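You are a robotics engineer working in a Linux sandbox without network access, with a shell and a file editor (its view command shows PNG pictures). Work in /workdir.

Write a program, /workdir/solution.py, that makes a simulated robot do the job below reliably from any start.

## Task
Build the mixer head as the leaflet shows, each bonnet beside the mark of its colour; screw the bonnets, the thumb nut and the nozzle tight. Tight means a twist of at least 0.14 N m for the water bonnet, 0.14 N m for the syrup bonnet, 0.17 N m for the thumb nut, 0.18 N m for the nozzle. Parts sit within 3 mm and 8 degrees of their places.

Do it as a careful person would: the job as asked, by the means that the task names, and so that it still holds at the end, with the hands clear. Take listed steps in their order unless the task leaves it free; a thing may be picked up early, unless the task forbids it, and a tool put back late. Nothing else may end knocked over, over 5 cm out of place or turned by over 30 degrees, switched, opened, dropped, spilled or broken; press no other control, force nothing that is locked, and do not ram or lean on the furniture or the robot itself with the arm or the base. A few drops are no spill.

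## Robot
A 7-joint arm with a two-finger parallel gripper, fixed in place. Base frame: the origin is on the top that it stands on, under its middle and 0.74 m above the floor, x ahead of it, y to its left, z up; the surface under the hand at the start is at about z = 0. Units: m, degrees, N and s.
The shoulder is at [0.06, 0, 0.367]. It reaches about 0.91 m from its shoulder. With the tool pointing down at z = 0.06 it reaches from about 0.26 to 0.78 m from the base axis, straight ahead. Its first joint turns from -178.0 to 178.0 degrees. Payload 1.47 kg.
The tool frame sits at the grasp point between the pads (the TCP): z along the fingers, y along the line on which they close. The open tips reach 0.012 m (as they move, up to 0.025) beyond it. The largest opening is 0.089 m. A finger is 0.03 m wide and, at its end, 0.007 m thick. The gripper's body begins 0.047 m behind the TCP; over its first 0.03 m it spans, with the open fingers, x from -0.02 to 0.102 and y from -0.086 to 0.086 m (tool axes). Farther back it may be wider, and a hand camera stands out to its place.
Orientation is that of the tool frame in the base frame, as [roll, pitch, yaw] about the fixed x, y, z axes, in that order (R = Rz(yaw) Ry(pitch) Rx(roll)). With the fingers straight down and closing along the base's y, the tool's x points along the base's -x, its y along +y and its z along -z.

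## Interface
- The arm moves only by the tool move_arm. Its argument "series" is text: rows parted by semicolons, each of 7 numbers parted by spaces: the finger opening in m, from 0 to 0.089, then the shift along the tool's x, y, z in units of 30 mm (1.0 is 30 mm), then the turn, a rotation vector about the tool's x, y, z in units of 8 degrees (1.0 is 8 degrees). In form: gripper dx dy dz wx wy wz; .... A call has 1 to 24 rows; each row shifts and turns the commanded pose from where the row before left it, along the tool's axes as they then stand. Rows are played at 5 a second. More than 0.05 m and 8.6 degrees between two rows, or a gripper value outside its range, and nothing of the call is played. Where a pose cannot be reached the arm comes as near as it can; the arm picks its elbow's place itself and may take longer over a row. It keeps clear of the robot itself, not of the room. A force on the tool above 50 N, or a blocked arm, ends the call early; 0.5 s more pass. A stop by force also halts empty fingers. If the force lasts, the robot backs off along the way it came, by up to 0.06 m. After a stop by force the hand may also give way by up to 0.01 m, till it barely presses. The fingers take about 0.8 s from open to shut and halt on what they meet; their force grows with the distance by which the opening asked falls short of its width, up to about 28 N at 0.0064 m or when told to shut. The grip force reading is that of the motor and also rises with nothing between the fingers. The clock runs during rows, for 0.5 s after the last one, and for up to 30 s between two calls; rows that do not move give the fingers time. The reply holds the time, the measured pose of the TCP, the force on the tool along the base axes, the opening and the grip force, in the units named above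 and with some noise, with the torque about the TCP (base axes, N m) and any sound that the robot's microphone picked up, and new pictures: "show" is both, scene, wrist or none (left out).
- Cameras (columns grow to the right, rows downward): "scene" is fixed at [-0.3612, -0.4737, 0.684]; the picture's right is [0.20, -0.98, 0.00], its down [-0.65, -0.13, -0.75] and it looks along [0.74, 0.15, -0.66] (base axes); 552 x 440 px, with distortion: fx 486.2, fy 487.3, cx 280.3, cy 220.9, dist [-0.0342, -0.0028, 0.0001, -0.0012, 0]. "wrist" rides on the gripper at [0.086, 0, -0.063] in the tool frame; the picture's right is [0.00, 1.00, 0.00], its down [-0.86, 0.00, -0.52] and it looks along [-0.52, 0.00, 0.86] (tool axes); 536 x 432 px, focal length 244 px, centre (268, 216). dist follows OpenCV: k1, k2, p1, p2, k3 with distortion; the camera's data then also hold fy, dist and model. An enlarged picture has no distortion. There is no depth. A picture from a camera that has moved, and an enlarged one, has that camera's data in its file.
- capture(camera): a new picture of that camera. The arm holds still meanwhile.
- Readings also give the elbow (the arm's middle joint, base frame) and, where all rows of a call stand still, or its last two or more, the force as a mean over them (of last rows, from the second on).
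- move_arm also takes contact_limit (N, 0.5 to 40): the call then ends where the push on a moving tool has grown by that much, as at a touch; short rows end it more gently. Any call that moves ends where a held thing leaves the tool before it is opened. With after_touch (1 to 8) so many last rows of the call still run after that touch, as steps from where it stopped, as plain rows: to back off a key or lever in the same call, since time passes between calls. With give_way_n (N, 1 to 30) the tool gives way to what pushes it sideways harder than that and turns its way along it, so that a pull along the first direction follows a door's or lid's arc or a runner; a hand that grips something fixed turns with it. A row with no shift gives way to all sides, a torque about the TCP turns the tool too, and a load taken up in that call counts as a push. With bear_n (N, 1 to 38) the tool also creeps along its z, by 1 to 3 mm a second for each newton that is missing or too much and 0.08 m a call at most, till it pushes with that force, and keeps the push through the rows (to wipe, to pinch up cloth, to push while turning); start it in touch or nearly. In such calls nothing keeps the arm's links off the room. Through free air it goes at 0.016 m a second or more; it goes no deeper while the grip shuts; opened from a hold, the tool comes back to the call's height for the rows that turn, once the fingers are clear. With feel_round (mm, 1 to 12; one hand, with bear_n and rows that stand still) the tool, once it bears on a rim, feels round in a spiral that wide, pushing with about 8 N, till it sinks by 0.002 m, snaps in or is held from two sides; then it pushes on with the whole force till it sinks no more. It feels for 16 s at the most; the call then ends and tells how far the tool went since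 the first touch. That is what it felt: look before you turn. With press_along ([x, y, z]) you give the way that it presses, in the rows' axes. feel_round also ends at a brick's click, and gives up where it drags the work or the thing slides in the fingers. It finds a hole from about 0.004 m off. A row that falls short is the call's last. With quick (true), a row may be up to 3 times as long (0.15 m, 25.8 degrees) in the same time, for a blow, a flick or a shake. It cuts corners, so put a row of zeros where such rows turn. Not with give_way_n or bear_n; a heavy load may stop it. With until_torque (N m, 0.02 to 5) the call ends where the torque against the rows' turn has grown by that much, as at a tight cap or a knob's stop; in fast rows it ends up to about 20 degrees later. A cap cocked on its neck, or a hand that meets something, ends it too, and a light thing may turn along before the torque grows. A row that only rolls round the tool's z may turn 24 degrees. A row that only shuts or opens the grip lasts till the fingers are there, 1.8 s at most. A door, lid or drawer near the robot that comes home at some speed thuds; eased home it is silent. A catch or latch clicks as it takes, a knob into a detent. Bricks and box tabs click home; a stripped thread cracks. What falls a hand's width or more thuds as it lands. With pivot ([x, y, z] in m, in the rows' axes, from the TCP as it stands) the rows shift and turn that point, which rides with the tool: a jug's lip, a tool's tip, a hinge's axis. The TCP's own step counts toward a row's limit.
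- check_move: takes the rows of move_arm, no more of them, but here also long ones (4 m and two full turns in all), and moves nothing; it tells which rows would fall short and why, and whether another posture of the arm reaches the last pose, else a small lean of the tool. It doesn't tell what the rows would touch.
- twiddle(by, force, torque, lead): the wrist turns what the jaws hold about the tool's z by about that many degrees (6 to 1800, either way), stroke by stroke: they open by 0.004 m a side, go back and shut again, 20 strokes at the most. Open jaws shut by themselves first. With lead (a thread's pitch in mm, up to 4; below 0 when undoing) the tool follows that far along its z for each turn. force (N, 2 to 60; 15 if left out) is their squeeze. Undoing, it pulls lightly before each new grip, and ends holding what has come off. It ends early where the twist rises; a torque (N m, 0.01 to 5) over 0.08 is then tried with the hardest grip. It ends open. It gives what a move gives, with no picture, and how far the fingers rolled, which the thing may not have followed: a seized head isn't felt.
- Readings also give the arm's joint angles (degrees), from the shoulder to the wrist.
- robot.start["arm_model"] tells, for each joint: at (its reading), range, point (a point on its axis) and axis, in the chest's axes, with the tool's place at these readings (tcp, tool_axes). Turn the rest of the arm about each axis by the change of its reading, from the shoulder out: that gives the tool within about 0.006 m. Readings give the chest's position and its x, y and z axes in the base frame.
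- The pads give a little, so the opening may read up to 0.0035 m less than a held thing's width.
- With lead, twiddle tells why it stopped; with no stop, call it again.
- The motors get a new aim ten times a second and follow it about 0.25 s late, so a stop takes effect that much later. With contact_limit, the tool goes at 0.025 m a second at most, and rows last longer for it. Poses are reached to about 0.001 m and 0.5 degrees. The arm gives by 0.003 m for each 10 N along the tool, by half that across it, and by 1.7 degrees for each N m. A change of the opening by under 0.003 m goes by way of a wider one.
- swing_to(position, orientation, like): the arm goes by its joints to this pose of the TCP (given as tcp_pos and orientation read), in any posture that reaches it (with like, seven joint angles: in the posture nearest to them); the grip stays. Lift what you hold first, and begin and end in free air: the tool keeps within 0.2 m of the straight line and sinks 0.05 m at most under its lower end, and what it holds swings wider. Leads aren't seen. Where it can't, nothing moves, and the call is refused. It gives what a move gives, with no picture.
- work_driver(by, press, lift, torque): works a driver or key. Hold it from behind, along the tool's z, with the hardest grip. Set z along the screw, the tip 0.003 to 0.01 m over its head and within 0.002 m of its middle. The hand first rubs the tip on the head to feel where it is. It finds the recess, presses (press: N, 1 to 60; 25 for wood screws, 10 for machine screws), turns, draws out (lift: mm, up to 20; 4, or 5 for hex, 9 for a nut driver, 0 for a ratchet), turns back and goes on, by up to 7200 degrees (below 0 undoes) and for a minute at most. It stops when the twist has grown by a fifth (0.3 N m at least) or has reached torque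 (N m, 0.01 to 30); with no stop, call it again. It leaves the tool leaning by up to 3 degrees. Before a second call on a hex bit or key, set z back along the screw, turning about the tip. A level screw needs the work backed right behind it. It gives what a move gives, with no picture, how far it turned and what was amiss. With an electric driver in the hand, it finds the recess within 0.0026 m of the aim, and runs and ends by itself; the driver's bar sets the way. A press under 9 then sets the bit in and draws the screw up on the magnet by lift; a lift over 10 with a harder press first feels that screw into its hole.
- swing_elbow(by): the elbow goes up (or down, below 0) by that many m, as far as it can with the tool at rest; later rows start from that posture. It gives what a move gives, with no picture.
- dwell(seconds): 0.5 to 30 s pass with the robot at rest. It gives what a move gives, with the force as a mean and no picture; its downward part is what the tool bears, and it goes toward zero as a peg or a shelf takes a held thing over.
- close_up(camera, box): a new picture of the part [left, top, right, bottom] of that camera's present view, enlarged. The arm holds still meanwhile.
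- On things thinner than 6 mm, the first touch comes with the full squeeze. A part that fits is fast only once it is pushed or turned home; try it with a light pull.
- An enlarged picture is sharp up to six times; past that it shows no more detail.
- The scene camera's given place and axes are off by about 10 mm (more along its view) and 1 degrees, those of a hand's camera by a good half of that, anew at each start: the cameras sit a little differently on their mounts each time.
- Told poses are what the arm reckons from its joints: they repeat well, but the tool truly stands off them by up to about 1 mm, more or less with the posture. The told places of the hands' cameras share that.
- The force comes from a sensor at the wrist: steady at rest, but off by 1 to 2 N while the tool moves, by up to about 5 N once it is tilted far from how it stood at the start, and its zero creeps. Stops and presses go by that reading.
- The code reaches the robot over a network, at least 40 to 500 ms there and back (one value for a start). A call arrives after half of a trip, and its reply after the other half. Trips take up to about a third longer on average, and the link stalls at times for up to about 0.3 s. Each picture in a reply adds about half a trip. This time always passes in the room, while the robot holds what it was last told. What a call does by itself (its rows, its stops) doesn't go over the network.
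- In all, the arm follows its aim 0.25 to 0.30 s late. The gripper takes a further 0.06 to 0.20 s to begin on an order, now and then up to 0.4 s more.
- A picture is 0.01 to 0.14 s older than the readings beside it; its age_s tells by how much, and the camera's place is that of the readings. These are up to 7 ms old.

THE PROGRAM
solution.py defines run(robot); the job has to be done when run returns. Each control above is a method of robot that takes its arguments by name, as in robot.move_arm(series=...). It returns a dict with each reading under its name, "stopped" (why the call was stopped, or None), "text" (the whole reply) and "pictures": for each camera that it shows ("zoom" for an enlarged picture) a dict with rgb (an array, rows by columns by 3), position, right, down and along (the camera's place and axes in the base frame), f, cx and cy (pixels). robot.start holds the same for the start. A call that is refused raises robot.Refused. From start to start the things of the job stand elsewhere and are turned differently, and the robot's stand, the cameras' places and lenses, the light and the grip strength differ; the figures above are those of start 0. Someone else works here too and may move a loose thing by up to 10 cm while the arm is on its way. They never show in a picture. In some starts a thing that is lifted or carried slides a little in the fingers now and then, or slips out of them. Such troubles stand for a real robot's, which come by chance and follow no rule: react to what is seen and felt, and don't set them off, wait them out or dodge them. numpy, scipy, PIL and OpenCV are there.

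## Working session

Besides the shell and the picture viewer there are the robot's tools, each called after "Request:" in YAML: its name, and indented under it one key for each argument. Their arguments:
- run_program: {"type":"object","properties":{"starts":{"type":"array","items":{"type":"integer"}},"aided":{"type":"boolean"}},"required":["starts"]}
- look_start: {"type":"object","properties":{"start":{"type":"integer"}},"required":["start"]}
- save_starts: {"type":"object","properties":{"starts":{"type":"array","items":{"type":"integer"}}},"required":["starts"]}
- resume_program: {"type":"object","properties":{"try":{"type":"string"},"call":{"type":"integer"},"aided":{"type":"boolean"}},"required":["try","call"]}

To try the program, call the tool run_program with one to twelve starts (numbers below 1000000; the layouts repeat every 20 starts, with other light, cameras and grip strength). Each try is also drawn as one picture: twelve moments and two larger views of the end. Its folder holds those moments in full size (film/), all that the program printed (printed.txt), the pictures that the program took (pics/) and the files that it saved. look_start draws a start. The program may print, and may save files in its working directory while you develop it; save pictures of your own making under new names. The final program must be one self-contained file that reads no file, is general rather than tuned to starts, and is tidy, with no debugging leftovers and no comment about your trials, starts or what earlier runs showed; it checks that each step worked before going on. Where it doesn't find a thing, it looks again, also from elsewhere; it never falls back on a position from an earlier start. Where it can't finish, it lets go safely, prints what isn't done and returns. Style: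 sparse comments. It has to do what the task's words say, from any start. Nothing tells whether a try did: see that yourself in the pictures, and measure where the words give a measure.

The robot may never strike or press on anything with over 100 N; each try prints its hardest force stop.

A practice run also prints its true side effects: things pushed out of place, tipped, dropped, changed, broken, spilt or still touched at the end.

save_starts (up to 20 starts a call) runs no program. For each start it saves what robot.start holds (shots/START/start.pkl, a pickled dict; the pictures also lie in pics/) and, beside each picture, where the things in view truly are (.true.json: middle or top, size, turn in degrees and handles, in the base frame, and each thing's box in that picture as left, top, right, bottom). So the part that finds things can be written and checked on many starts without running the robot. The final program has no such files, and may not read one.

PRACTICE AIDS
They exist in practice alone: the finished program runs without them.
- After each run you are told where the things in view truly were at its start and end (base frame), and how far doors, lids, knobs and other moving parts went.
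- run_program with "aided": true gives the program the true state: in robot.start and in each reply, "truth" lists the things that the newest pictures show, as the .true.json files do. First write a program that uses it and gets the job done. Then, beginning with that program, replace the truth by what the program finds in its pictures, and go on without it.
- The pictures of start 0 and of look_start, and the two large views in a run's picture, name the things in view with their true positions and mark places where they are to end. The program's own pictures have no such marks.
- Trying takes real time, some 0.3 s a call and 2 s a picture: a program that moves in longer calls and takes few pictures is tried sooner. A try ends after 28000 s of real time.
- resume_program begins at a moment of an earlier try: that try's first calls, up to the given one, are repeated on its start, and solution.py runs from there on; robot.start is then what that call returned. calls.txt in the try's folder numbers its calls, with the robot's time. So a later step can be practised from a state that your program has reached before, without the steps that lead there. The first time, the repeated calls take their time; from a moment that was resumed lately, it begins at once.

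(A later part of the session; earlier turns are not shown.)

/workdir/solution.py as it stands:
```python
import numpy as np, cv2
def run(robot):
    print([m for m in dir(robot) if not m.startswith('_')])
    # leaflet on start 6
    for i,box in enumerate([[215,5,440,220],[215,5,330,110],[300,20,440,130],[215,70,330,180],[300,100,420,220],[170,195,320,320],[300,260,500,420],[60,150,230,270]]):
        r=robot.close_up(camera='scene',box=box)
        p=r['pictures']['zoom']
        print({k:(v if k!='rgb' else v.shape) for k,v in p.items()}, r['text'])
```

View /workdir/tmp/a.png

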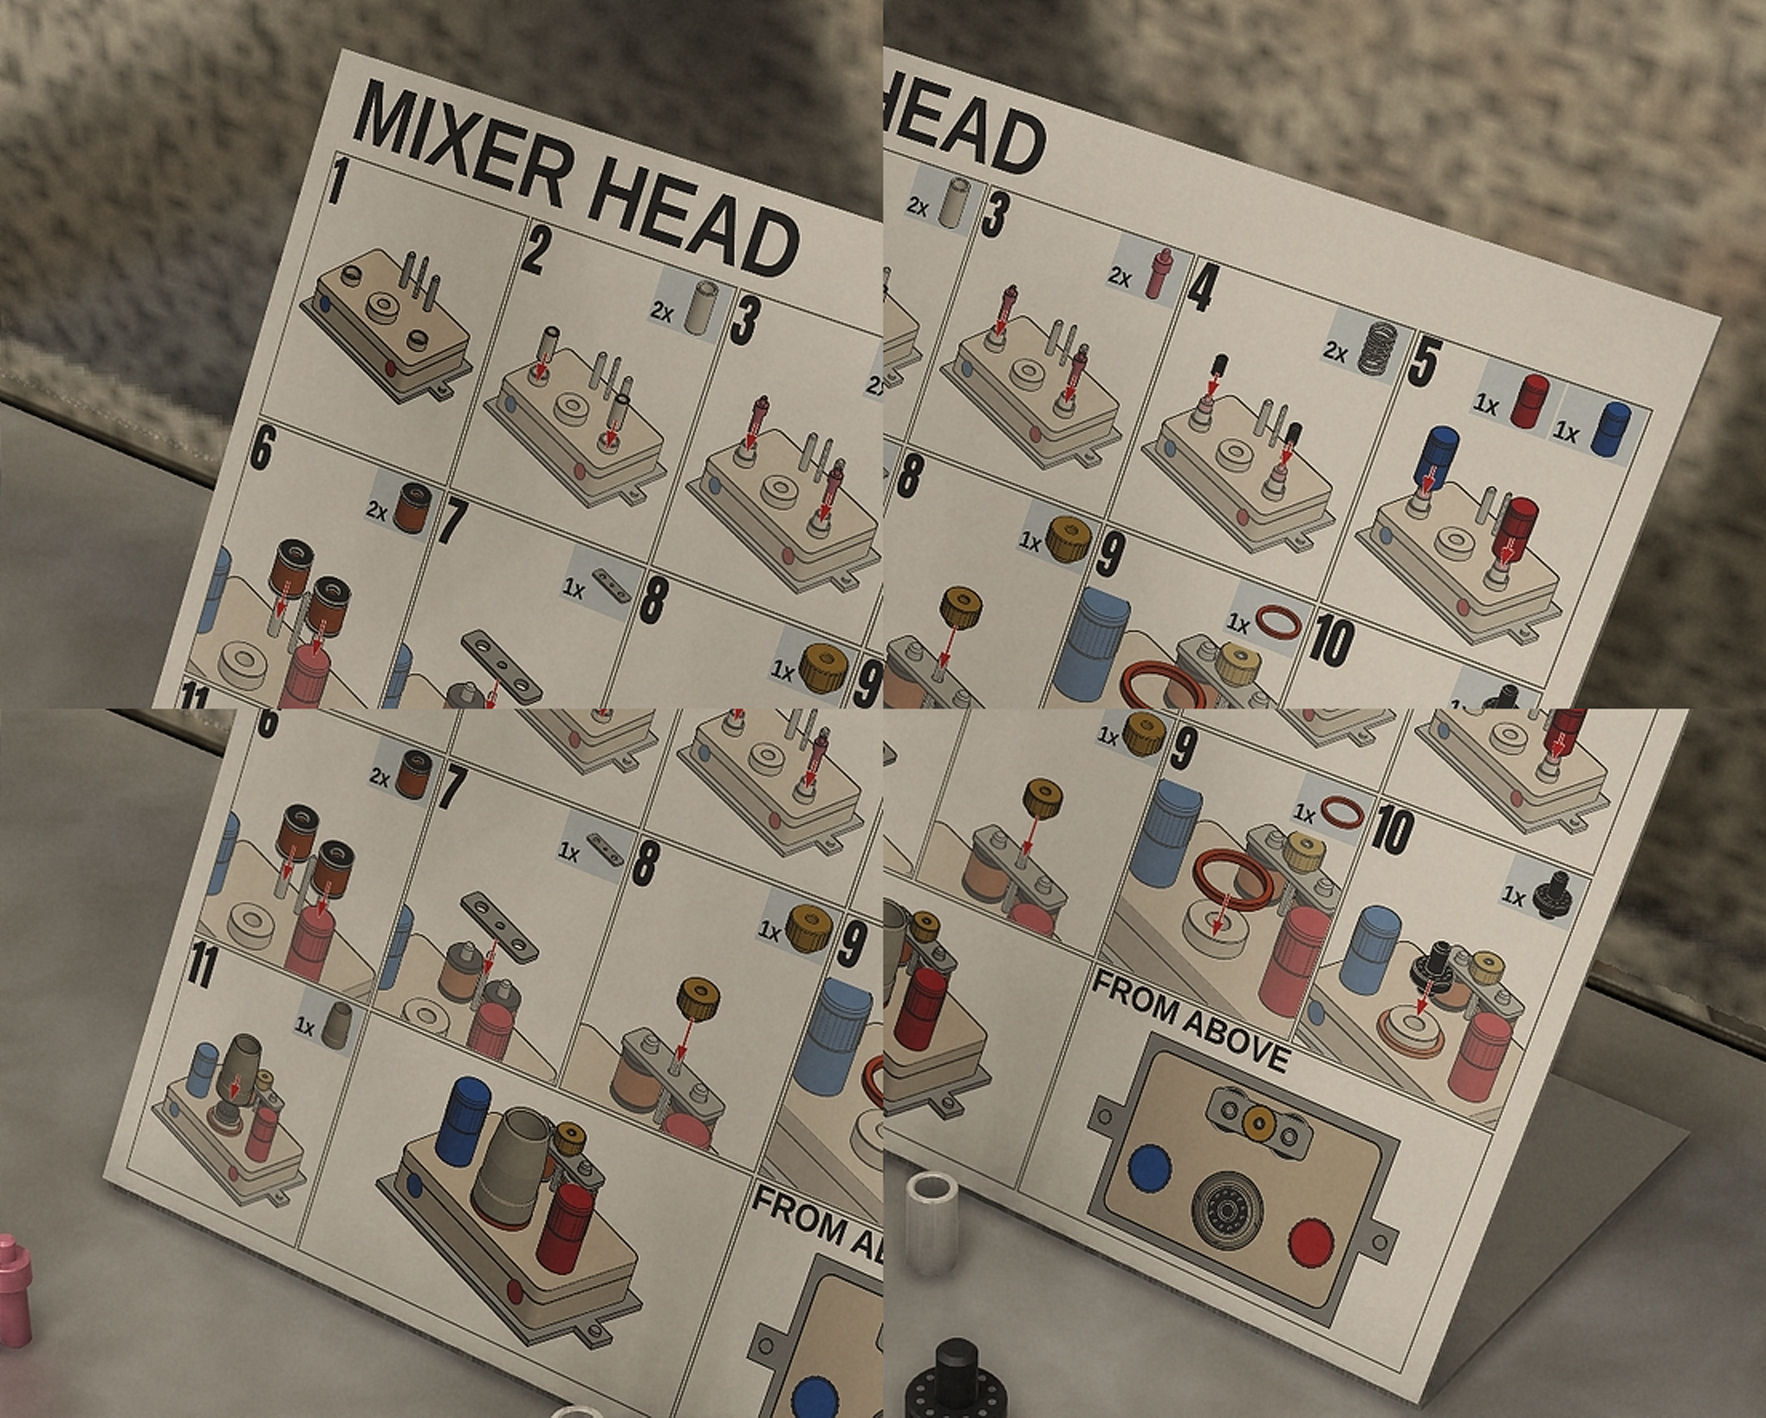

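View /workdir/tmp/b.png

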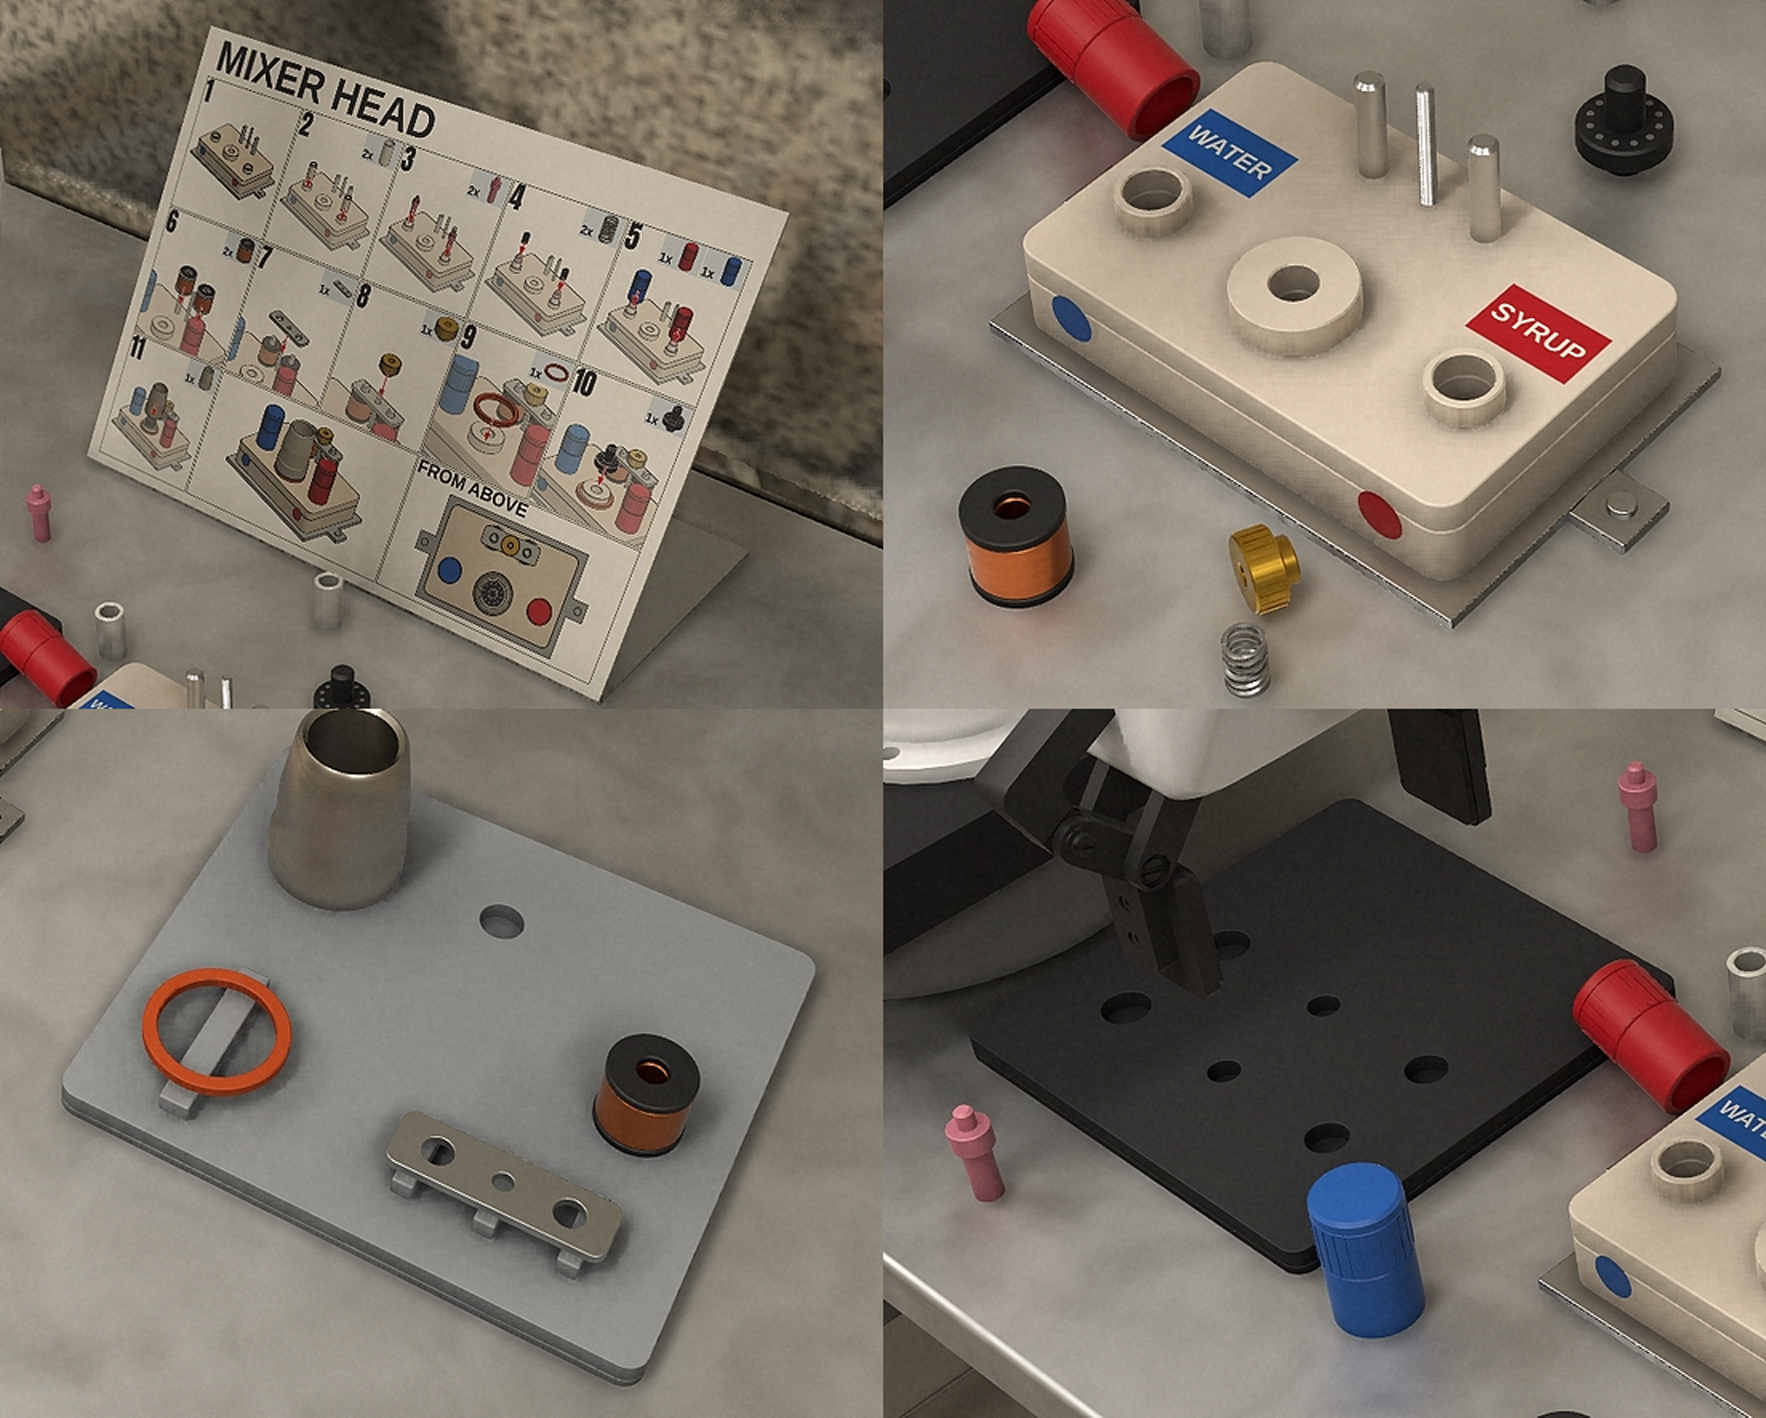

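View /workdir/runs/003_start6/film.png

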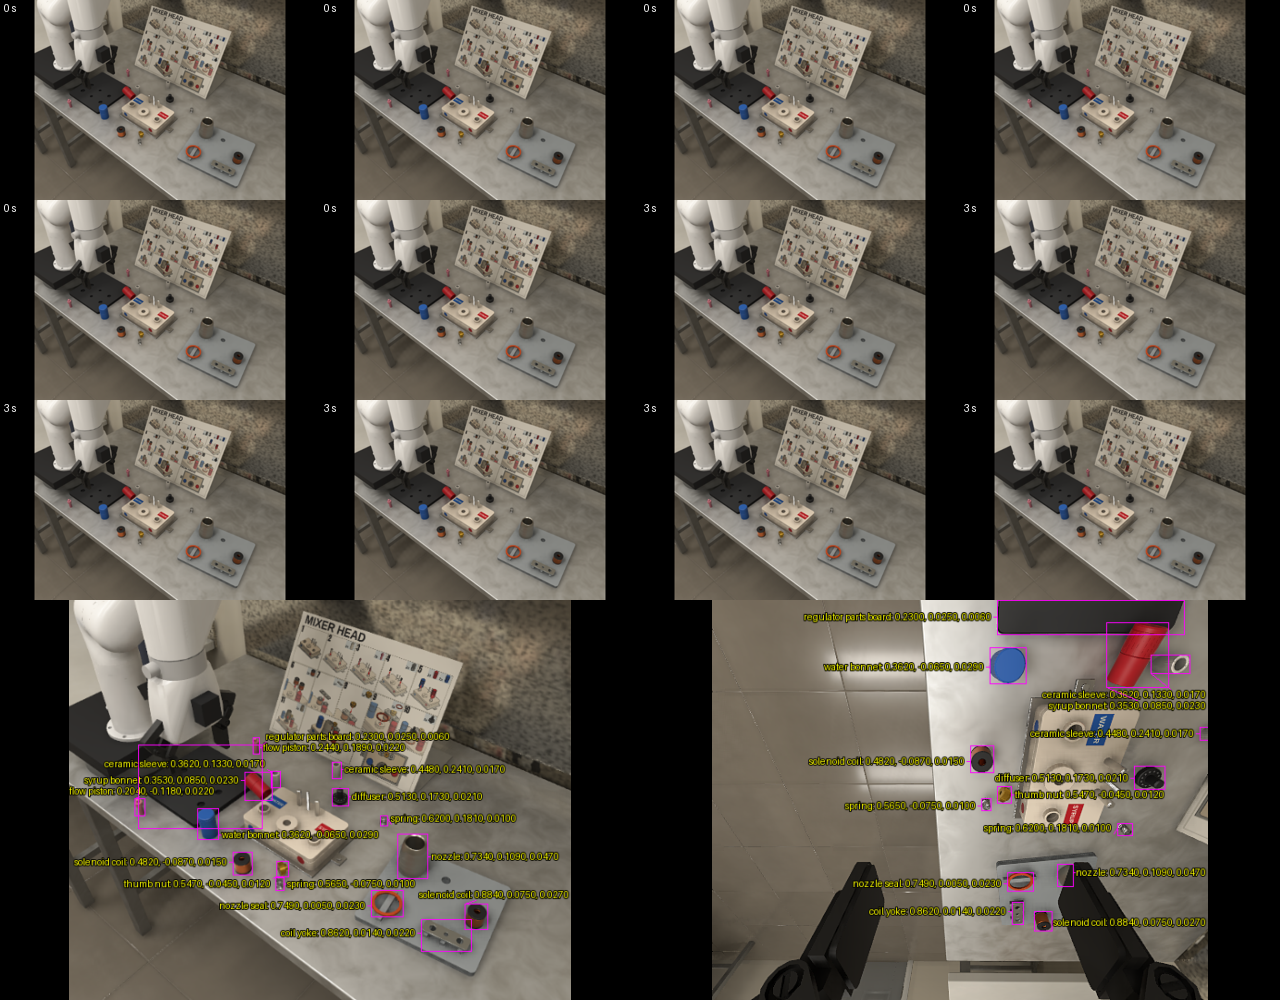

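```bash
cd /workdir; python3 - <<'E'
import json,pickle,numpy as np
for s in range(20):
    t=json.load(open(f'/workdir/shots/{s}/pics/000_scene.true.json'))['things']
    out=[]
    for x in t:
        c=x['centre']; r=np.hypot(c[0],c[1])
        n=x['name'].split()[-1][:4]
        if x['tilt'] or r>0.72 or r<0.26: out.append(f"{n}({c[0]:.2f},{c[1]:.2f},{c[2]:.3f}) r{r:.2f} t{x['tilt']}")
    print(s,'; '.join(out))
print(set((x['name'],tuple(x['size'])) for s in range(20) for x in json.load(open(f'/workdir/shots/{s}/pics/000_scene.true.json'))['things']))
print(set(k for s in range(20) for x in json.load(open(f'/workdir/shots/{s}/pics/000_scene.true.json'))['things'] for k in x))
E
ls runs/003_start6/film; pip list 2>/dev/null | head -50; which gcc g++ cc
```

```text
0 pist(-0.03,-0.23,0.022) r0.23 t0; yoke(0.68,-0.23,0.022) r0.72 t0; diff(0.74,-0.41,0.021) r0.85 t0; bonn(0.28,-0.21,0.017) r0.35 t90; nut(0.63,-0.42,0.008) r0.76 t0
1 pist(0.18,0.10,0.022) r0.21 t0; pist(0.17,-0.15,0.022) r0.23 t0; coil(0.64,0.46,0.027) r0.78 t0; yoke(0.70,0.44,0.022) r0.82 t0; diff(0.70,0.18,0.021) r0.72 t0; bonn(0.34,0.04,0.029) r0.35 t90; nut(0.63,0.54,0.020) r0.83 t0
2 pist(0.41,-0.66,0.022) r0.77 t0; bonn(0.16,-0.55,0.017) r0.57 t90; nut(0.22,0.04,0.008) r0.22 t0
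3 coil(0.12,-0.18,0.015) r0.22 t0; diff(0.20,0.01,0.025) r0.20 t0; bonn(0.20,-0.73,0.029) r0.75 t0; nozz(0.34,-0.32,0.038) r0.47 t7
4 spri(0.34,-0.30,0.007) r0.45 t90; coil(0.58,-0.65,0.027) r0.87 t0; slee(-0.03,-0.20,0.017) r0.20 t0; coil(0.53,-0.61,0.027) r0.81 t0; yoke(0.52,-0.67,0.022) r0.85 t0; seal(0.44,-0.59,0.023) r0.74 t0
5 slee(0.21,-0.48,0.009) r0.53 t90; pist(0.29,-0.54,0.007) r0.62 t85; spri(0.20,-0.73,0.010) r0.76 t0
6 coil(0.88,0.07,0.027) r0.89 t0; pist(0.20,-0.12,0.022) r0.24 t0; yoke(0.86,0.01,0.022) r0.86 t0; seal(0.75,0.01,0.023) r0.75 t0; bonn(0.35,0.09,0.023) r0.36 t76; nut(0.55,-0.04,0.012) r0.55 t90; nozz(0.73,0.11,0.047) r0.74 t0; boar(0.23,0.03,0.006) r0.23 t0
7 slee(0.10,-0.20,0.017) r0.22 t0; coil(0.87,-0.21,0.027) r0.89 t0; yoke(0.83,-0.27,0.022) r0.87 t0; seal(0.72,-0.25,0.023) r0.76 t0; bonn(0.16,-0.07,0.017) r0.18 t90; nut(0.87,-0.15,0.020) r0.89 t0; nozz(0.45,-0.29,0.038) r0.54 t6
8 diff(0.20,0.10,0.025) r0.22 t0; bonn(0.66,-0.40,0.041) r0.77 t0; bonn(0.58,-0.40,0.016) r0.71 t89; nut(0.16,0.17,0.020) r0.23 t0
9 pist(0.15,-0.03,0.022) r0.15 t0; coil(0.83,-0.12,0.027) r0.84 t0; yoke(0.81,-0.18,0.022) r0.84 t0; seal(0.70,-0.20,0.023) r0.73 t0; bonn(0.32,-0.32,0.017) r0.45 t90; bonn(0.31,-0.16,0.017) r0.35 t90; nut(0.82,-0.06,0.020) r0.82 t0; nozz(0.71,-0.38,0.035) r0.81 t0
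10 slee(0.44,-0.44,0.009) r0.62 t90; yoke(0.09,-0.21,0.022) r0.22 t0; bonn(0.58,-0.67,0.041) r0.88 t0; bonn(0.36,-0.65,0.029) r0.75 t0
11 slee(0.78,0.19,0.017) r0.80 t0
12 coil(0.24,0.08,0.027) r0.26 t0; pist(0.71,-0.22,0.022) r0.74 t0; spri(0.80,-0.25,0.010) r0.84 t0; bonn(0.57,-0.44,0.029) r0.72 t0; bonn(0.53,-0.41,0.016) r0.67 t90; nut(0.21,0.02,0.020) r0.21 t0
13 slee(0.81,-0.20,0.017) r0.84 t0; pist(0.78,-0.39,0.022) r0.87 t0; diff(0.25,0.06,0.025) r0.26 t0; nut(0.20,0.11,0.020) r0.22 t0; boar(0.68,-0.28,0.006) r0.74 t0
14 pist(0.85,0.27,0.022) r0.89 t0; slee(0.69,0.24,0.017) r0.73 t0; spri(0.76,-0.08,0.010) r0.76 t0; bonn(0.74,-0.01,0.016) r0.74 t90; nut(0.20,0.01,0.020) r0.20 t0
15 slee(0.34,0.27,0.009) r0.43 t90; coil(0.73,0.36,0.015) r0.82 t0; spri(0.26,-0.03,0.010) r0.26 t0; yoke(0.74,0.48,0.022) r0.88 t0; seal(0.66,0.40,0.023) r0.77 t0
16 pist(0.28,-0.42,0.007) r0.51 t85; coil(0.23,0.09,0.027) r0.24 t0; nut(0.15,-0.18,0.008) r0.24 t0
17 slee(0.75,0.46,0.017) r0.88 t0; pist(0.58,0.28,0.007) r0.64 t85; pist(0.59,0.47,0.022) r0.75 t0; spri(0.62,0.41,0.010) r0.74 t0; bonn(0.59,0.23,0.017) r0.63 t90
18 pist(0.51,0.34,0.008) r0.62 t84; bonn(0.89,0.20,0.041) r0.91 t0; bonn(0.73,0.21,0.041) r0.76 t0
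19 spri(0.67,0.07,0.007) r0.67 t90; coil(0.24,0.08,0.027) r0.25 t0; bonn(0.81,0.25,0.029) r0.85 t0; bonn(0.76,0.09,0.041) r0.77 t0
{('syrup bonnet', (0.033, 0.033, 0.057)), ('nozzle', (0.052, 0.052, 0.07)), ('nozzle parts board', (0.22, 0.2, 0.02)), ('regulator parts board', (0.2, 0.2, 0.012)), ('solenoid coil', (0.032, 0.032, 0.03)), ('flow piston', (0.016, 0.016, 0.043)), ('coil yoke', (0.08, 0.024, 0.004)), ('ceramic sleeve', (0.018, 0.018, 0.034)), ('diffuser', (0.034, 0.034, 0.042)), ('thumb nut', (0.025, 0.025, 0.016)), ('mixer head leaflet', (0.42, 0.193, 0.265)), ('spring', (0.014, 0.014, 0.02)), ('water bonnet', (0.033, 0.033, 0.057)), ('nozzle seal', (0.054, 0.054, 0.005))}
{'tilt', 'centre', 'name', 'foot_top_z', 'yaw', 'box', 'size'}
00_0s.png
01_0s.png
02_0s.png
03_0s.png
04_0s.png
05_0s.png
06_3s.png
07_3s.png
08_3s.png
09_3s.png
10_3s.png
11_3s.pngwhich: no gcc in (/usr/local/sbin:/usr/local/bin:/usr/sbin:/usr/bin:/sbin:/bin)
which: no g++ in (/usr/local/sbin:/usr/local/bin:/usr/sbin:/usr/bin:/sbin:/bin)
which: no cc in (/usr/local/sbin:/usr/local/bin:/usr/sbin:/usr/bin:/sbin:/bin)
```

```bash
cd /workdir
cat > dev/x1.py <<'E'
import numpy as np, cv2, pickle, time
from scipy.spatial.transform import Rotation as Ro
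def T_of(r):
    T=np.eye(4); T[:3,:3]=Ro.from_euler('xyz',r['orientation'],degrees=True).as_matrix(); T[:3,3]=r['tcp_pos']; return T
def pose(p,yaw=0,tilt=0,roll=0):
    T=np.eye(4); T[:3,:3]=(Ro.from_euler('z',yaw,degrees=True)*Ro.from_euler('y',180,degrees=True)*Ro.from_euler('y',tilt,degrees=True)*Ro.from_euler('x',roll,degrees=True)).as_matrix(); T[:3,3]=p; return T
class A:
    def __init__(s,robot):
        s.r=robot; s.last=robot.start; s.cmd=T_of(robot.start); s.g=0.089; s.log=[]
    def rows(s,T,step=0.04,ang=8):
        d=np.linalg.norm(T[:3,3]-s.cmd[:3,3]); rv=Ro.from_matrix(s.cmd[:3,:3].T@T[:3,:3]).as_rotvec()
        n=int(max(1,np.ceil(d/step),np.ceil(np.degrees(np.linalg.norm(rv))/ang)))
        out=[]; R=s.cmd[:3,:3]
        for i in range(n):
            sh=R.T@(T[:3,3]-s.cmd[:3,3])/n
            out.append([s.g,*(sh/0.03),*(np.degrees(rv)/n/8)]); R=R@Ro.from_rotvec(rv/n).as_matrix()
        return out
    def go(s,T,step=0.04,**k):
        rows=s.rows(T,step)
        for i in range(0,len(rows),24):
            t=time.time()
            s.last=s.r.move_arm(series=';'.join(' '.join('%.5f'%v for v in r) for r in rows[i:i+24]),**k)
            s.log.append(('move',time.time()-t,len(rows),T,{a:b for a,b in s.last.items() if a!='pictures'}))
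        s.cmd=T.copy(); return s.last
    def pic(s,cam,box=None,tag=''):
        t=time.time()
        r=s.r.capture(camera=cam) if box is None else s.r.close_up(camera=cam,box=[float(b) for b in box])
        p=list(r['pictures'].values())[0]; p=dict(p); p['tag']=tag; p['T']=T_of(s.last); p['cam']=cam; p['q']=s.last['joint angles']; p['opening']=s.last['opening']; p['truth']=r.get('truth')
        s.log.append(('pic',time.time()-t,p,{a:b for a,b in r.items() if a!='pictures'})); return p
def proj(p,X):
    d=np.asarray(X)-p['position']; z=d@p['along']
    return np.array([p['cx']+p['f']*(d@p['right'])/z,p['cy']+p['f']*(d@p['down'])/z]),z
def zoom_on(a,cam,X,half,tag):
    if cam=='scene': p=a.r.start['pictures']['scene']
    else:
        p0=a.r.start['pictures']['wrist']; D=T_of(a.last)@np.linalg.inv(T_of(a.r.start))
        p=dict(p0); p['position']=D[:3,:3]@p0['position']+D[:3,3]
        for k in('right','down','along'): p[k]=D[:3,:3]@p0[k]
    u,z=proj(p,X); h=p['f']*half/z
    try: return a.pic(cam,[u[0]-h,u[1]-h*.8,u[0]+h,u[1]+h*.8],tag)
    except a.r.Refused as e: print('refused',tag,e)
def run(robot):
    a=A(robot); t0=time.time()
    truth=robot.start['truth']; print(type(truth), str(truth)[:200])
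    B=np.array([0.44,-0.27,0.04])
    def look(X,yaw,dist,tilt=0):
        T=pose([0,0,0],yaw,tilt); c=T[:3,:3]@np.array([0.086,0,-0.063]); al=T[:3,:3]@np.array([-0.517,0,0.856])
        T[:3,3]=np.asarray(X)-al*dist-c; return T
    for yaw,tilt in [(0,0),(-60,0),(-120,0),(-180,0),(-120,30),(-60,-20),(30,20),(60,0)]:
        a.go(look(B,yaw,0.24,tilt)); a.pic('wrist',tag='body'); zoom_on(a,'wrist',B,0.12,'bodyz')
    a.go(pose([0.3,-0.27,0.3],0))
    things=truth['things'] if isinstance(truth,dict) else truth
    done=set()
    for t in things:
        n=t['name']
        if n in done or 'board' in n or 'leaf' in n: continue
        done.add(n); X=np.array(t['centre'])
        if X[0]<0.1: continue
        yaw=np.degrees(np.arctan2(X[1],X[0]-0.06))
        for tl in (0,-25):
            T=look(X,yaw,0.2 if tl==0 else 0.24,tl); print(n,T[:3,3].round(3))
            H=a.cmd.copy(); H[2,3]=0.16; a.go(H); H=T.copy(); H[2,3]=0.16; a.go(H)
            T[2,3]=max(T[2,3],0.11); a.go(T); zoom_on(a,'wrist',X,max(t['size'])*0.75+0.008,n)
    # gripper as the scene camera sees it
    a.go(pose([0.3,-0.27,0.3],0))
    sc=robot.start['pictures']['scene']; P=sc['position']+sc['along']*0.62
    for name,xa in (('front',sc['along']*-1),('side',sc['right'])):
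        T=np.eye(4); T[:3,2]=sc['down']; T[:3,0]=xa; T[:3,1]=np.cross(T[:3,2],T[:3,0]); T[:3,:3]=Ro.from_matrix(T[:3,:3]).as_matrix(); T[:3,3]=P
        r=a.go(T); print(name,r['tcp_pos'],P,r['stopped'],r['joint angles'])
        for g in (0.089,0.06,0.035,0.016,0.0):
            a.g=g; a.go(T); a.go(T)
            zoom_on(a,'scene',P-T[:3,2]*0.04,0.11,'grip_'+name)
            if name=='front': a.pic('wrist',tag='fingers')
        a.pic('scene',tag='arm')
    print('real',time.time()-t0, a.last['text'])
    pickle.dump(a.log,open('log.pkl','wb'))
E
cp dev/x1.py solution.py
```

```text
(no output)
```

Request:
run_program:
  starts: [0]
  aided: true

```text
start 0: the program ran to its end; ended at 143 s after 145 calls; force stops 0; side effects: none; picture: runs/004_start0/film.png
truly, at the start (base frame, m): ceramic sleeve middle [0.3, -0.399, 0.017], turned -120.0 degrees; flow piston middle [-0.015, -0.267, 0.022], turned 167.0 degrees; spring middle [0.269, -0.343, 0.01], turned 169.0 degrees; solenoid coil middle [0.694, -0.17, 0.027], turned 19.0 degrees; ceramic sleeve middle [0.177, -0.418, 0.017], turned 133.0 degrees; flow piston middle [-0.032, -0.227, 0.022], turned -83.0 degrees; spring middle [0.358, -0.061, 0.01], turned 5.0 degrees; solenoid coil middle [0.578, -0.415, 0.015], turned -34.0 degrees; coil yoke middle [0.683, -0.234, 0.022], turned 19.0 degrees; nozzle seal middle [0.574, -0.263, 0.023], turned 19.0 degrees; diffuser middle [0.743, -0.409, 0.021], turned 28.0 degrees; water bonnet middle [0.148, -0.338, 0.041], turned -102.0 degrees; syrup bonnet middle [0.275, -0.213, 0.017], turned -146.0 degrees; thumb nut middle [0.63, -0.418, 0.008], turned -43.0 degrees; nozzle middle [0.334, -0.156, 0.035], turned -62.0 degrees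; regulator parts board middle [0.13, -0.275, 0.006], turned 0.0 degrees
truly, at the end (base frame, m): ceramic sleeve middle [0.3, -0.399, 0.017], turned -120.0 degrees; flow piston middle [-0.015, -0.267, 0.022], turned 167.0 degrees; spring middle [0.269, -0.343, 0.01], turned 169.0 degrees; solenoid coil middle [0.694, -0.17, 0.027], turned 19.0 degrees; ceramic sleeve middle [0.177, -0.418, 0.017], turned 133.0 degrees; flow piston middle [-0.032, -0.227, 0.022], turned -83.0 degrees; spring middle [0.358, -0.061, 0.01], turned 5.0 degrees; solenoid coil middle [0.578, -0.415, 0.015], turned -34.0 degrees; coil yoke middle [0.683, -0.234, 0.022], turned 19.0 degrees; nozzle seal middle [0.574, -0.263, 0.023], turned 19.0 degrees; diffuser middle [0.743, -0.409, 0.021], turned 28.0 degrees; water bonnet middle [0.148, -0.338, 0.041], turned -102.0 degrees; syrup bonnet middle [0.275, -0.213, 0.017], turned -146.0 degrees; thumb nut middle [0.63, -0.418, 0.008], turned -43.0 degrees; nozzle middle [0.334, -0.156, 0.035], turned -62.0 degrees
<class 'list'> [{'name': 'ceramic sleeve', 'centre': [0.3, -0.399, 0.017], 'size': [0.018, 0.018, 0.034], 'yaw': -120.0, 'tilt': 0, 'foot_top_z': [0.0, 0.034]}, {'name': 'flow piston', 'centre': [-0.015, -0.267, 0.0
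ceramic sleeve [ 0.291 -0.384  0.125]
refused ceramic sleeve 587.5580963866573 is not a number from 0 to 536
ceramic sleeve [ 0.251 -0.318  0.13 ]
refused ceramic sleeve 679.3577268644716 is not a number from 0 to 536
spring [ 0.26  -0.328  0.118]
refused spring 643.9163063046935 is not a number from 0 to 536
spring [ 0.22  -0.262  0.123]
refused spring 644.2400704089824 is not a number from 0 to 536
solenoid coil [ 0.677 -0.165  0.135]
solenoid coil [ 0.603 -0.145  0.14 ]
coil yoke [ 0.667 -0.228  0.13 ]
coil yoke [ 0.594 -0.201  0.135]
nozzle seal [ 0.559 -0.255  0.131]
nozzle seal [ 0.49  -0.22   0.136]
diffuser [ 0.728 -0.4    0.129]
refused diffuser -71.43857989329663 is not a number from 0 to 536
diffuser [ 0.662 -0.36   0.134]
refused diffuser -45.89357953935374 is not a number from 0 to 536
water bonnet [ 0.144 -0.321  0.149]
refused water bonnet 2640.0310532295052 is not a number from 0 to 536
water bonnet [ 0.124 -0.246  0.154]
refused water bonnet 6460.344115948416 is not a number from 0 to 536
syrup bonnet [ 0.263 -0.201  0.125]
syrup bonnet [ 0.208 -0.146  0.13 ]
thumb nut [ 0.616 -0.408  0.116]
refused thumb nut -192.11172011002944 is not a number from 0 to 536
thumb nut [ 0.554 -0.362  0.121]
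refused thumb nut -311.58229716237065 is not a number from 0 to 536
nozzle [ 0.319 -0.147  0.143]
nozzle [ 0.252 -0.109  0.148]
front [0.3874, -0.7024, 0.1903] [ 0.09543  -0.379026  0.275482] None [-26.8, 88.3, -89.0, 68.1, 105.3, 65.3, -3.5]
side [0.3884, -0.7021, 0.1894] [ 0.09543  -0.379026  0.275482] None [-26.5, 92.4, -94.3, 68.8, 110.4, 68.2, -92.9]
real 163.80205297470093 time_s: 142.7
tcp_pos: [0.3881, -0.7022, 0.1897]
orientation: [154.2, -15.3, -1.4]
wrist_force: [0.3, 0.9, 0.3]
mean force: [0.29, 0.91, 0.38]
torque: [-0.1, 0.06, -0.06]
opening: 0.0
gripper_force: 22.7
joint angles: [-26.5, 92.3, -94.3, 68.7, 110.3, 68.2, -92.8]
elbow: [0.2989, -0.1781, 0.3589]
joints allow a turn about the tool's z of: [270.0, -90.0]
chest position: [0.0001, -0.0001, 0.3669]
chest axes: [[1.0, 0.0, 0.0], [0.0, 1.0, 0.0], [0.0, 0.0, 1.0]]
hardest press of base, trunk or arm so far: 102 N
stops so far: 4
```

```bash
cd /workdir; ls runs/004_start0 | head; python3 - <<'E'
import pickle,numpy as np
np.set_printoptions(precision=4,suppress=True)
L=pickle.load(open('runs/004_start0/log.pkl','rb'))
print(L[0][4].keys()); print(L[1][3].keys())
print('pic t',np.mean([l[1] for l in L if l[0]=='pic']))
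k=0
for l in L:
    if l[0]=='move':
        r=l[4]; k+=1
        if k<34: print(round(l[1],2),l[2],r['time_s'],l[3][:3,3],(np.array(r['tcp_pos'])-l[3][:3,3])*1000,r['stopped'],r['joint angles'])
for l in L:
    if l[0]=='move' and l[4]['stopped']: print(l[4]['text']); break
E
```

```text
calls.txt
film
film.png
log.pkl
pics
printed.txt
solution.py
dict_keys(['stopped', 'text', 'time_s', 'tcp_pos', 'orientation', 'wrist_force', 'torque', 'opening', 'gripper_force', 'joint angles', 'elbow', "joints allow a turn about the tool's z of", 'chest position', 'chest axes', 'truth'])
dict_keys(['stopped', 'text', 'taken', 'truth'])
pic t 1.1581133576326592
1.15 5 1.6 [ 0.4019 -0.27    0.1824] [ 0.18 -0.7  -0.54] None [-48.9, 7.4, 10.6, 134.7, -2.2, 38.2, 143.3]
1.81 8 4.5 [ 0.421  -0.237   0.1824] [ 0.04   -0.5782  0.16  ] None [43.8, 31.8, -78.9, 133.0, 43.3, 49.2, 175.4]
1.41 8 6.5 [ 0.459  -0.237   0.1824] [-24.54     1.9218   1.86  ] stopped in row 4: the arm was blocked (upper arm on something outside); the commanded pose is now the measured one [43.8, 95.1, -101.8, 126.9, 87.0, 101.6, 175.8]
1.07 8 7.9 [ 0.4781 -0.27    0.1824] [-43.38  35.     1.46] None [43.7, 95.1, -101.8, 126.8, 87.0, 101.6, 175.7]
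2.13 9 10.8 [ 0.4209 -0.3031  0.1824] [56.2209 16.8183  1.5033] None [13.9, 87.4, -95.3, 78.0, 65.2, 115.2, 128.4]
1.92 10 13.9 [ 0.3977 -0.1968  0.1608] [ -19.7496 -132.5799    2.4743] None [18.4, 75.4, -91.2, 123.8, 88.5, 98.7, 33.9]
2.77 13 18.1 [ 0.4512 -0.2635  0.1869] [-32.601  -28.7669  -3.0739] stopped in row 12: the arm was blocked (upper arm on something outside); the commanded pose is now the measured one [44.6, 87.0, -96.1, 134.6, 93.2, 82.2, -22.2]
1.37 5 20.2 [ 0.421  -0.303   0.1824] [ 33.04   -23.2218  -6.84  ] None [20.5, 79.2, -92.1, 107.6, 81.8, 97.0, -49.6]
2.17 8 23.0 [ 0.3  -0.27  0.3 ] [ 100.9 -188.2  -27.3] None [-6.0, 74.1, -97.7, 83.9, 76.4, 107.4, 5.9]
1.17 4 24.5 [ 0.3  -0.27  0.16] [ 106.6 -167.4  -25.5] None [0.3, 84.4, -88.4, 94.7, 85.8, 96.4, 3.4]
1.82 8 26.8 [ 0.291  -0.3841  0.16  ] [227.4687 -77.7105 -24.5   ] None [-11.5, 85.3, -86.7, 65.0, 88.2, 96.6, 80.7]
1.76 1 27.8 [ 0.291  -0.3841  0.1252] [228.8687 -72.5105 -24.5   ] None [-10.4, 87.4, -84.0, 66.5, 89.1, 93.2, 80.1]
0.79 1 28.8 [ 0.291  -0.3841  0.16  ] [226.9687 -76.7105 -25.9   ] None [-11.1, 85.4, -86.7, 65.6, 88.4, 96.5, 80.3]
1.68 4 31.0 [ 0.2512 -0.3178  0.16  ] [ 197.2176 -173.2592  -32.3   ] None [-19.8, 79.3, -77.4, 79.7, 99.8, 100.9, 61.3]
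1.12 1 32.6 [ 0.2512 -0.3178  0.13  ] [ 197.9176 -168.9592  -31.9012] None [-19.3, 81.9, -75.9, 80.3, 101.9, 99.1, 60.2]
0.8 1 33.6 [ 0.2512 -0.3178  0.16  ] [ 196.0176 -173.5592  -32.9   ] None [-20.0, 79.2, -77.0, 79.7, 99.5, 100.6, 61.2]
1.07 4 35.1 [ 0.2599 -0.3281  0.16  ] [ 198.4539 -156.8589  -30.8   ] None [-12.2, 85.2, -86.5, 73.1, 87.4, 96.4, 71.6]
0.79 2 36.2 [ 0.2599 -0.3281  0.1182] [ 200.7539 -150.2589  -30.4   ] None [-10.9, 88.7, -84.5, 74.4, 90.4, 93.5, 71.2]
0.87 2 37.4 [ 0.2599 -0.3281  0.16  ] [ 198.9539 -156.5589  -31.1   ] None [-12.1, 85.0, -86.1, 72.8, 86.8, 96.1, 71.9]
1.52 4 39.6 [ 0.2197 -0.2621  0.16  ] [ 169.3815 -252.6783  -37.9   ] None [-25.3, 80.3, -78.1, 80.1, 98.6, 103.7, 54.9]
1.41 1 40.5 [ 0.2197 -0.2621  0.123 ] [ 170.2815 -247.8783  -37.2012] None [-25.1, 82.3, -75.0, 80.7, 99.8, 100.4, 53.4]
0.89 1 41.6 [ 0.2197 -0.2621  0.16  ] [ 168.5815 -252.1783  -37.9   ] None [-25.4, 80.1, -77.9, 80.2, 98.4, 103.6, 55.0]
2.23 12 44.6 [ 0.6772 -0.1655  0.16  ] [-316.2937  -26.6064   10.8   ] stopped in row 10: the arm was blocked (upper arm on something outside); the commanded pose is now the measured one [47.5, 80.0, -98.8, 143.2, 84.2, 100.7, 30.9]
0.84 1 45.6 [ 0.6772 -0.1655  0.1352] [-314.4937  -25.9064   20.7   ] stopped in row 1: the arm was blocked (upper arm on something outside); the commanded pose is now the measured one [47.1, 79.7, -96.1, 143.4, 86.4, 99.4, 31.2]
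0.65 1 46.7 [ 0.6772 -0.1655  0.16  ] [-318.9937  -31.3064   19.4   ] None [46.4, 78.4, -100.0, 142.8, 82.5, 100.7, 30.9]
1.26 4 48.4 [ 0.6025 -0.1455  0.16  ] [-288.2216 -110.9289   -1.8   ] None [9.8, 66.2, -86.0, 131.4, 79.8, 112.0, 9.3]
1.06 1 50.1 [ 0.6025 -0.1455  0.14  ] [-286.2216 -106.5289    0.3988] None [10.0, 67.8, -83.8, 132.1, 82.3, 111.1, 8.7]
0.69 1 51.1 [ 0.6025 -0.1455  0.16  ] [-289.5216 -110.7289   -0.6   ] None [9.9, 66.3, -86.3, 131.5, 79.7, 112.1, 9.2]
2.06 4 53.4 [ 0.6667 -0.2279  0.16  ] [-255.2111   -3.4181   20.4   ] None [38.0, 77.0, -96.4, 130.6, 84.6, 99.7, 40.6]
1.06 1 55.0 [ 0.6667 -0.2279  0.1302] [-250.4111    3.6819   22.7   ] None [39.1, 77.8, -92.4, 131.5, 88.0, 97.0, 40.9]
0.73 1 56.1 [ 0.6667 -0.2279  0.16  ] [-255.1111   -2.9181   21.6   ] None [38.2, 76.8, -96.5, 130.7, 84.4, 99.6, 40.6]
1.07 4 57.5 [ 0.5943 -0.2007  0.16  ] [-233.1379  -84.4017    0.6   ] None [7.7, 67.1, -84.1, 124.1, 85.4, 111.6, 20.7]
1.33 1 58.4 [ 0.5943 -0.2007  0.135 ] [-229.3379  -79.2017    0.8988] None [7.8, 69.0, -81.2, 124.7, 88.3, 110.1, 20.2]
time_s: 6.5
tcp_pos: [0.4345, -0.2351, 0.1843]
orientation: [-179.9, 0.9, 101.3]
wrist_force: [0.1, 0.2, 0.1]
torque: [-0.03, 0.02, 0.0]
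opening: 0.0889
gripper_force: 0.1
joint angles: [43.8, 95.1, -101.8, 126.9, 87.0, 101.6, 175.8]
elbow: [0.307, 0.1659, 0.351]
out of reach, approached as far as the arm can: row 3 (row 3: joint 7 at its end (1 is at the shoulder); short by 0.002 m and 4.0 degrees)
joints allow a turn about the tool's z of: [0.0, -350.0]
the upper arm leant on something, up to 23 N
chest position: [0.0001, -0.0001, 0.3669]
chest axes: [[1.0, 0.0, 0.0001], [0.0, 1.0, 0.0001], [-0.0001, -0.0001, 1.0]]
stops so far: 1
stopped in row 4: the arm was blocked (upper arm on something outside); the commanded pose is now the measured one
```

View /workdir/runs/004_start0/film.png

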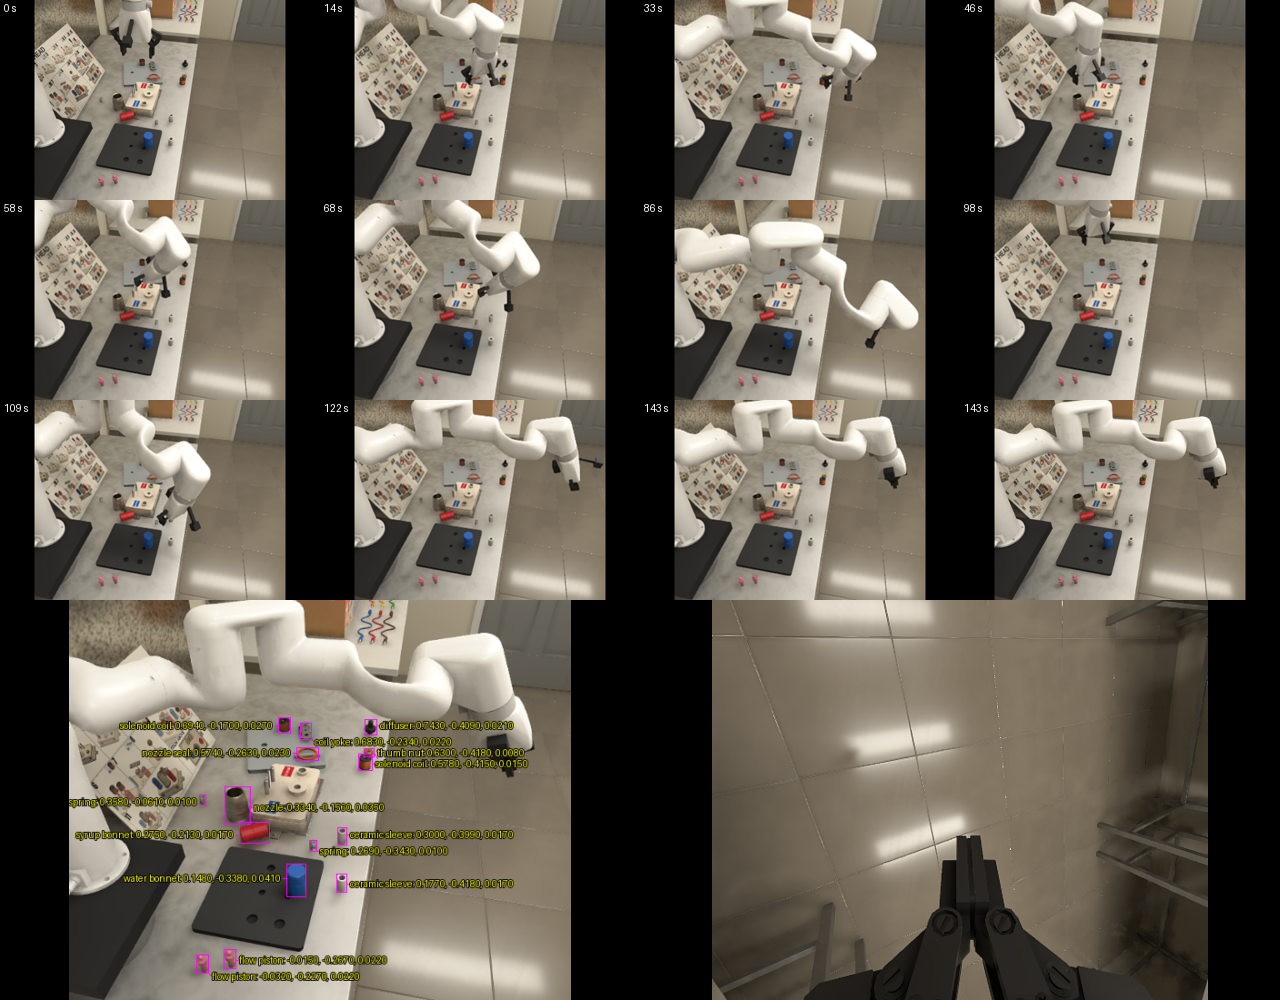

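```bash
cd /workdir; python3 - <<'E'
import pickle,numpy as np
from scipy.spatial.transform import Rotation as Ro
np.set_printoptions(precision=4,suppress=True)
# bring model to zero configuration
for s in (0,1,6):
    m=pickle.load(open(f'shots/{s}/start.pkl','rb'))['arm_model']
    P=np.array(m['point']+[m['tcp']]);A=np.array(m['axis']);R=np.array(m['tool_axes']).T;q=np.radians(m['at'])
    for i in range(7):
        Q=Ro.from_rotvec(-A[i]/np.linalg.norm(A[i])*q[i]).as_matrix()
        P[i+1:]=(P[i+1:]-P[i])@Q.T+P[i]; A[i+1:]=A[i+1:]@Q.T; R=Q@R
    print(np.hstack([P[:7],A]),P[7],R)
E
```

```text
[[ 0.06    0.      0.      0.      0.      1.    ]
 [ 0.06    0.      0.      0.0001  1.      0.    ]
 [ 0.06    0.      0.293   0.0001 -0.      0.9999]
 [ 0.1125 -0.      0.293   0.      1.     -0.    ]
 [ 0.035   0.      0.6354 -0.     -0.      1.    ]
 [ 0.035   0.      0.6354  0.0001  1.     -0.    ]
 [-0.041   0.0001  0.7324 -0.      0.0001  1.    ]] [-0.041   0.0001  0.8822] [[-1.     -0.0001 -0.    ]
 [ 0.0001 -1.      0.0001]
 [-0.      0.0001  1.    ]]
[[ 0.06    0.      0.      0.      0.      1.    ]
 [ 0.06    0.      0.      0.      1.      0.    ]
 [ 0.06    0.0001  0.293  -0.      0.      1.    ]
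 [ 0.1125 -0.      0.293   0.0001  1.     -0.    ]
 [ 0.035   0.      0.6356 -0.     -0.      1.    ]
 [ 0.035   0.      0.6356  0.0001  1.     -0.0001]
 [-0.041   0.0001  0.7326  0.0001  0.0001  1.    ]] [-0.041   0.0002  0.8824] [[-1.     -0.      0.0001]
 [ 0.     -1.      0.0001]
 [ 0.0001  0.0001  1.    ]]
[[ 0.06    0.      0.      0.      0.      1.    ]
 [ 0.06    0.      0.     -0.      1.      0.    ]
 [ 0.06   -0.      0.293  -0.     -0.0001  1.    ]
 [ 0.1126  0.      0.293  -0.0002  1.      0.    ]
 [ 0.0351 -0.      0.6355 -0.0001 -0.0001  1.    ]
 [ 0.0351 -0.      0.6355 -0.0001  1.      0.0001]
 [-0.041  -0.0001  0.7325 -0.0001 -0.0001  1.    ]] [-0.0409 -0.0001  0.8823] [[-1.      0.0001 -0.0001]
 [-0.0001 -1.     -0.0001]
 [-0.0001 -0.0001  1.    ]]
```

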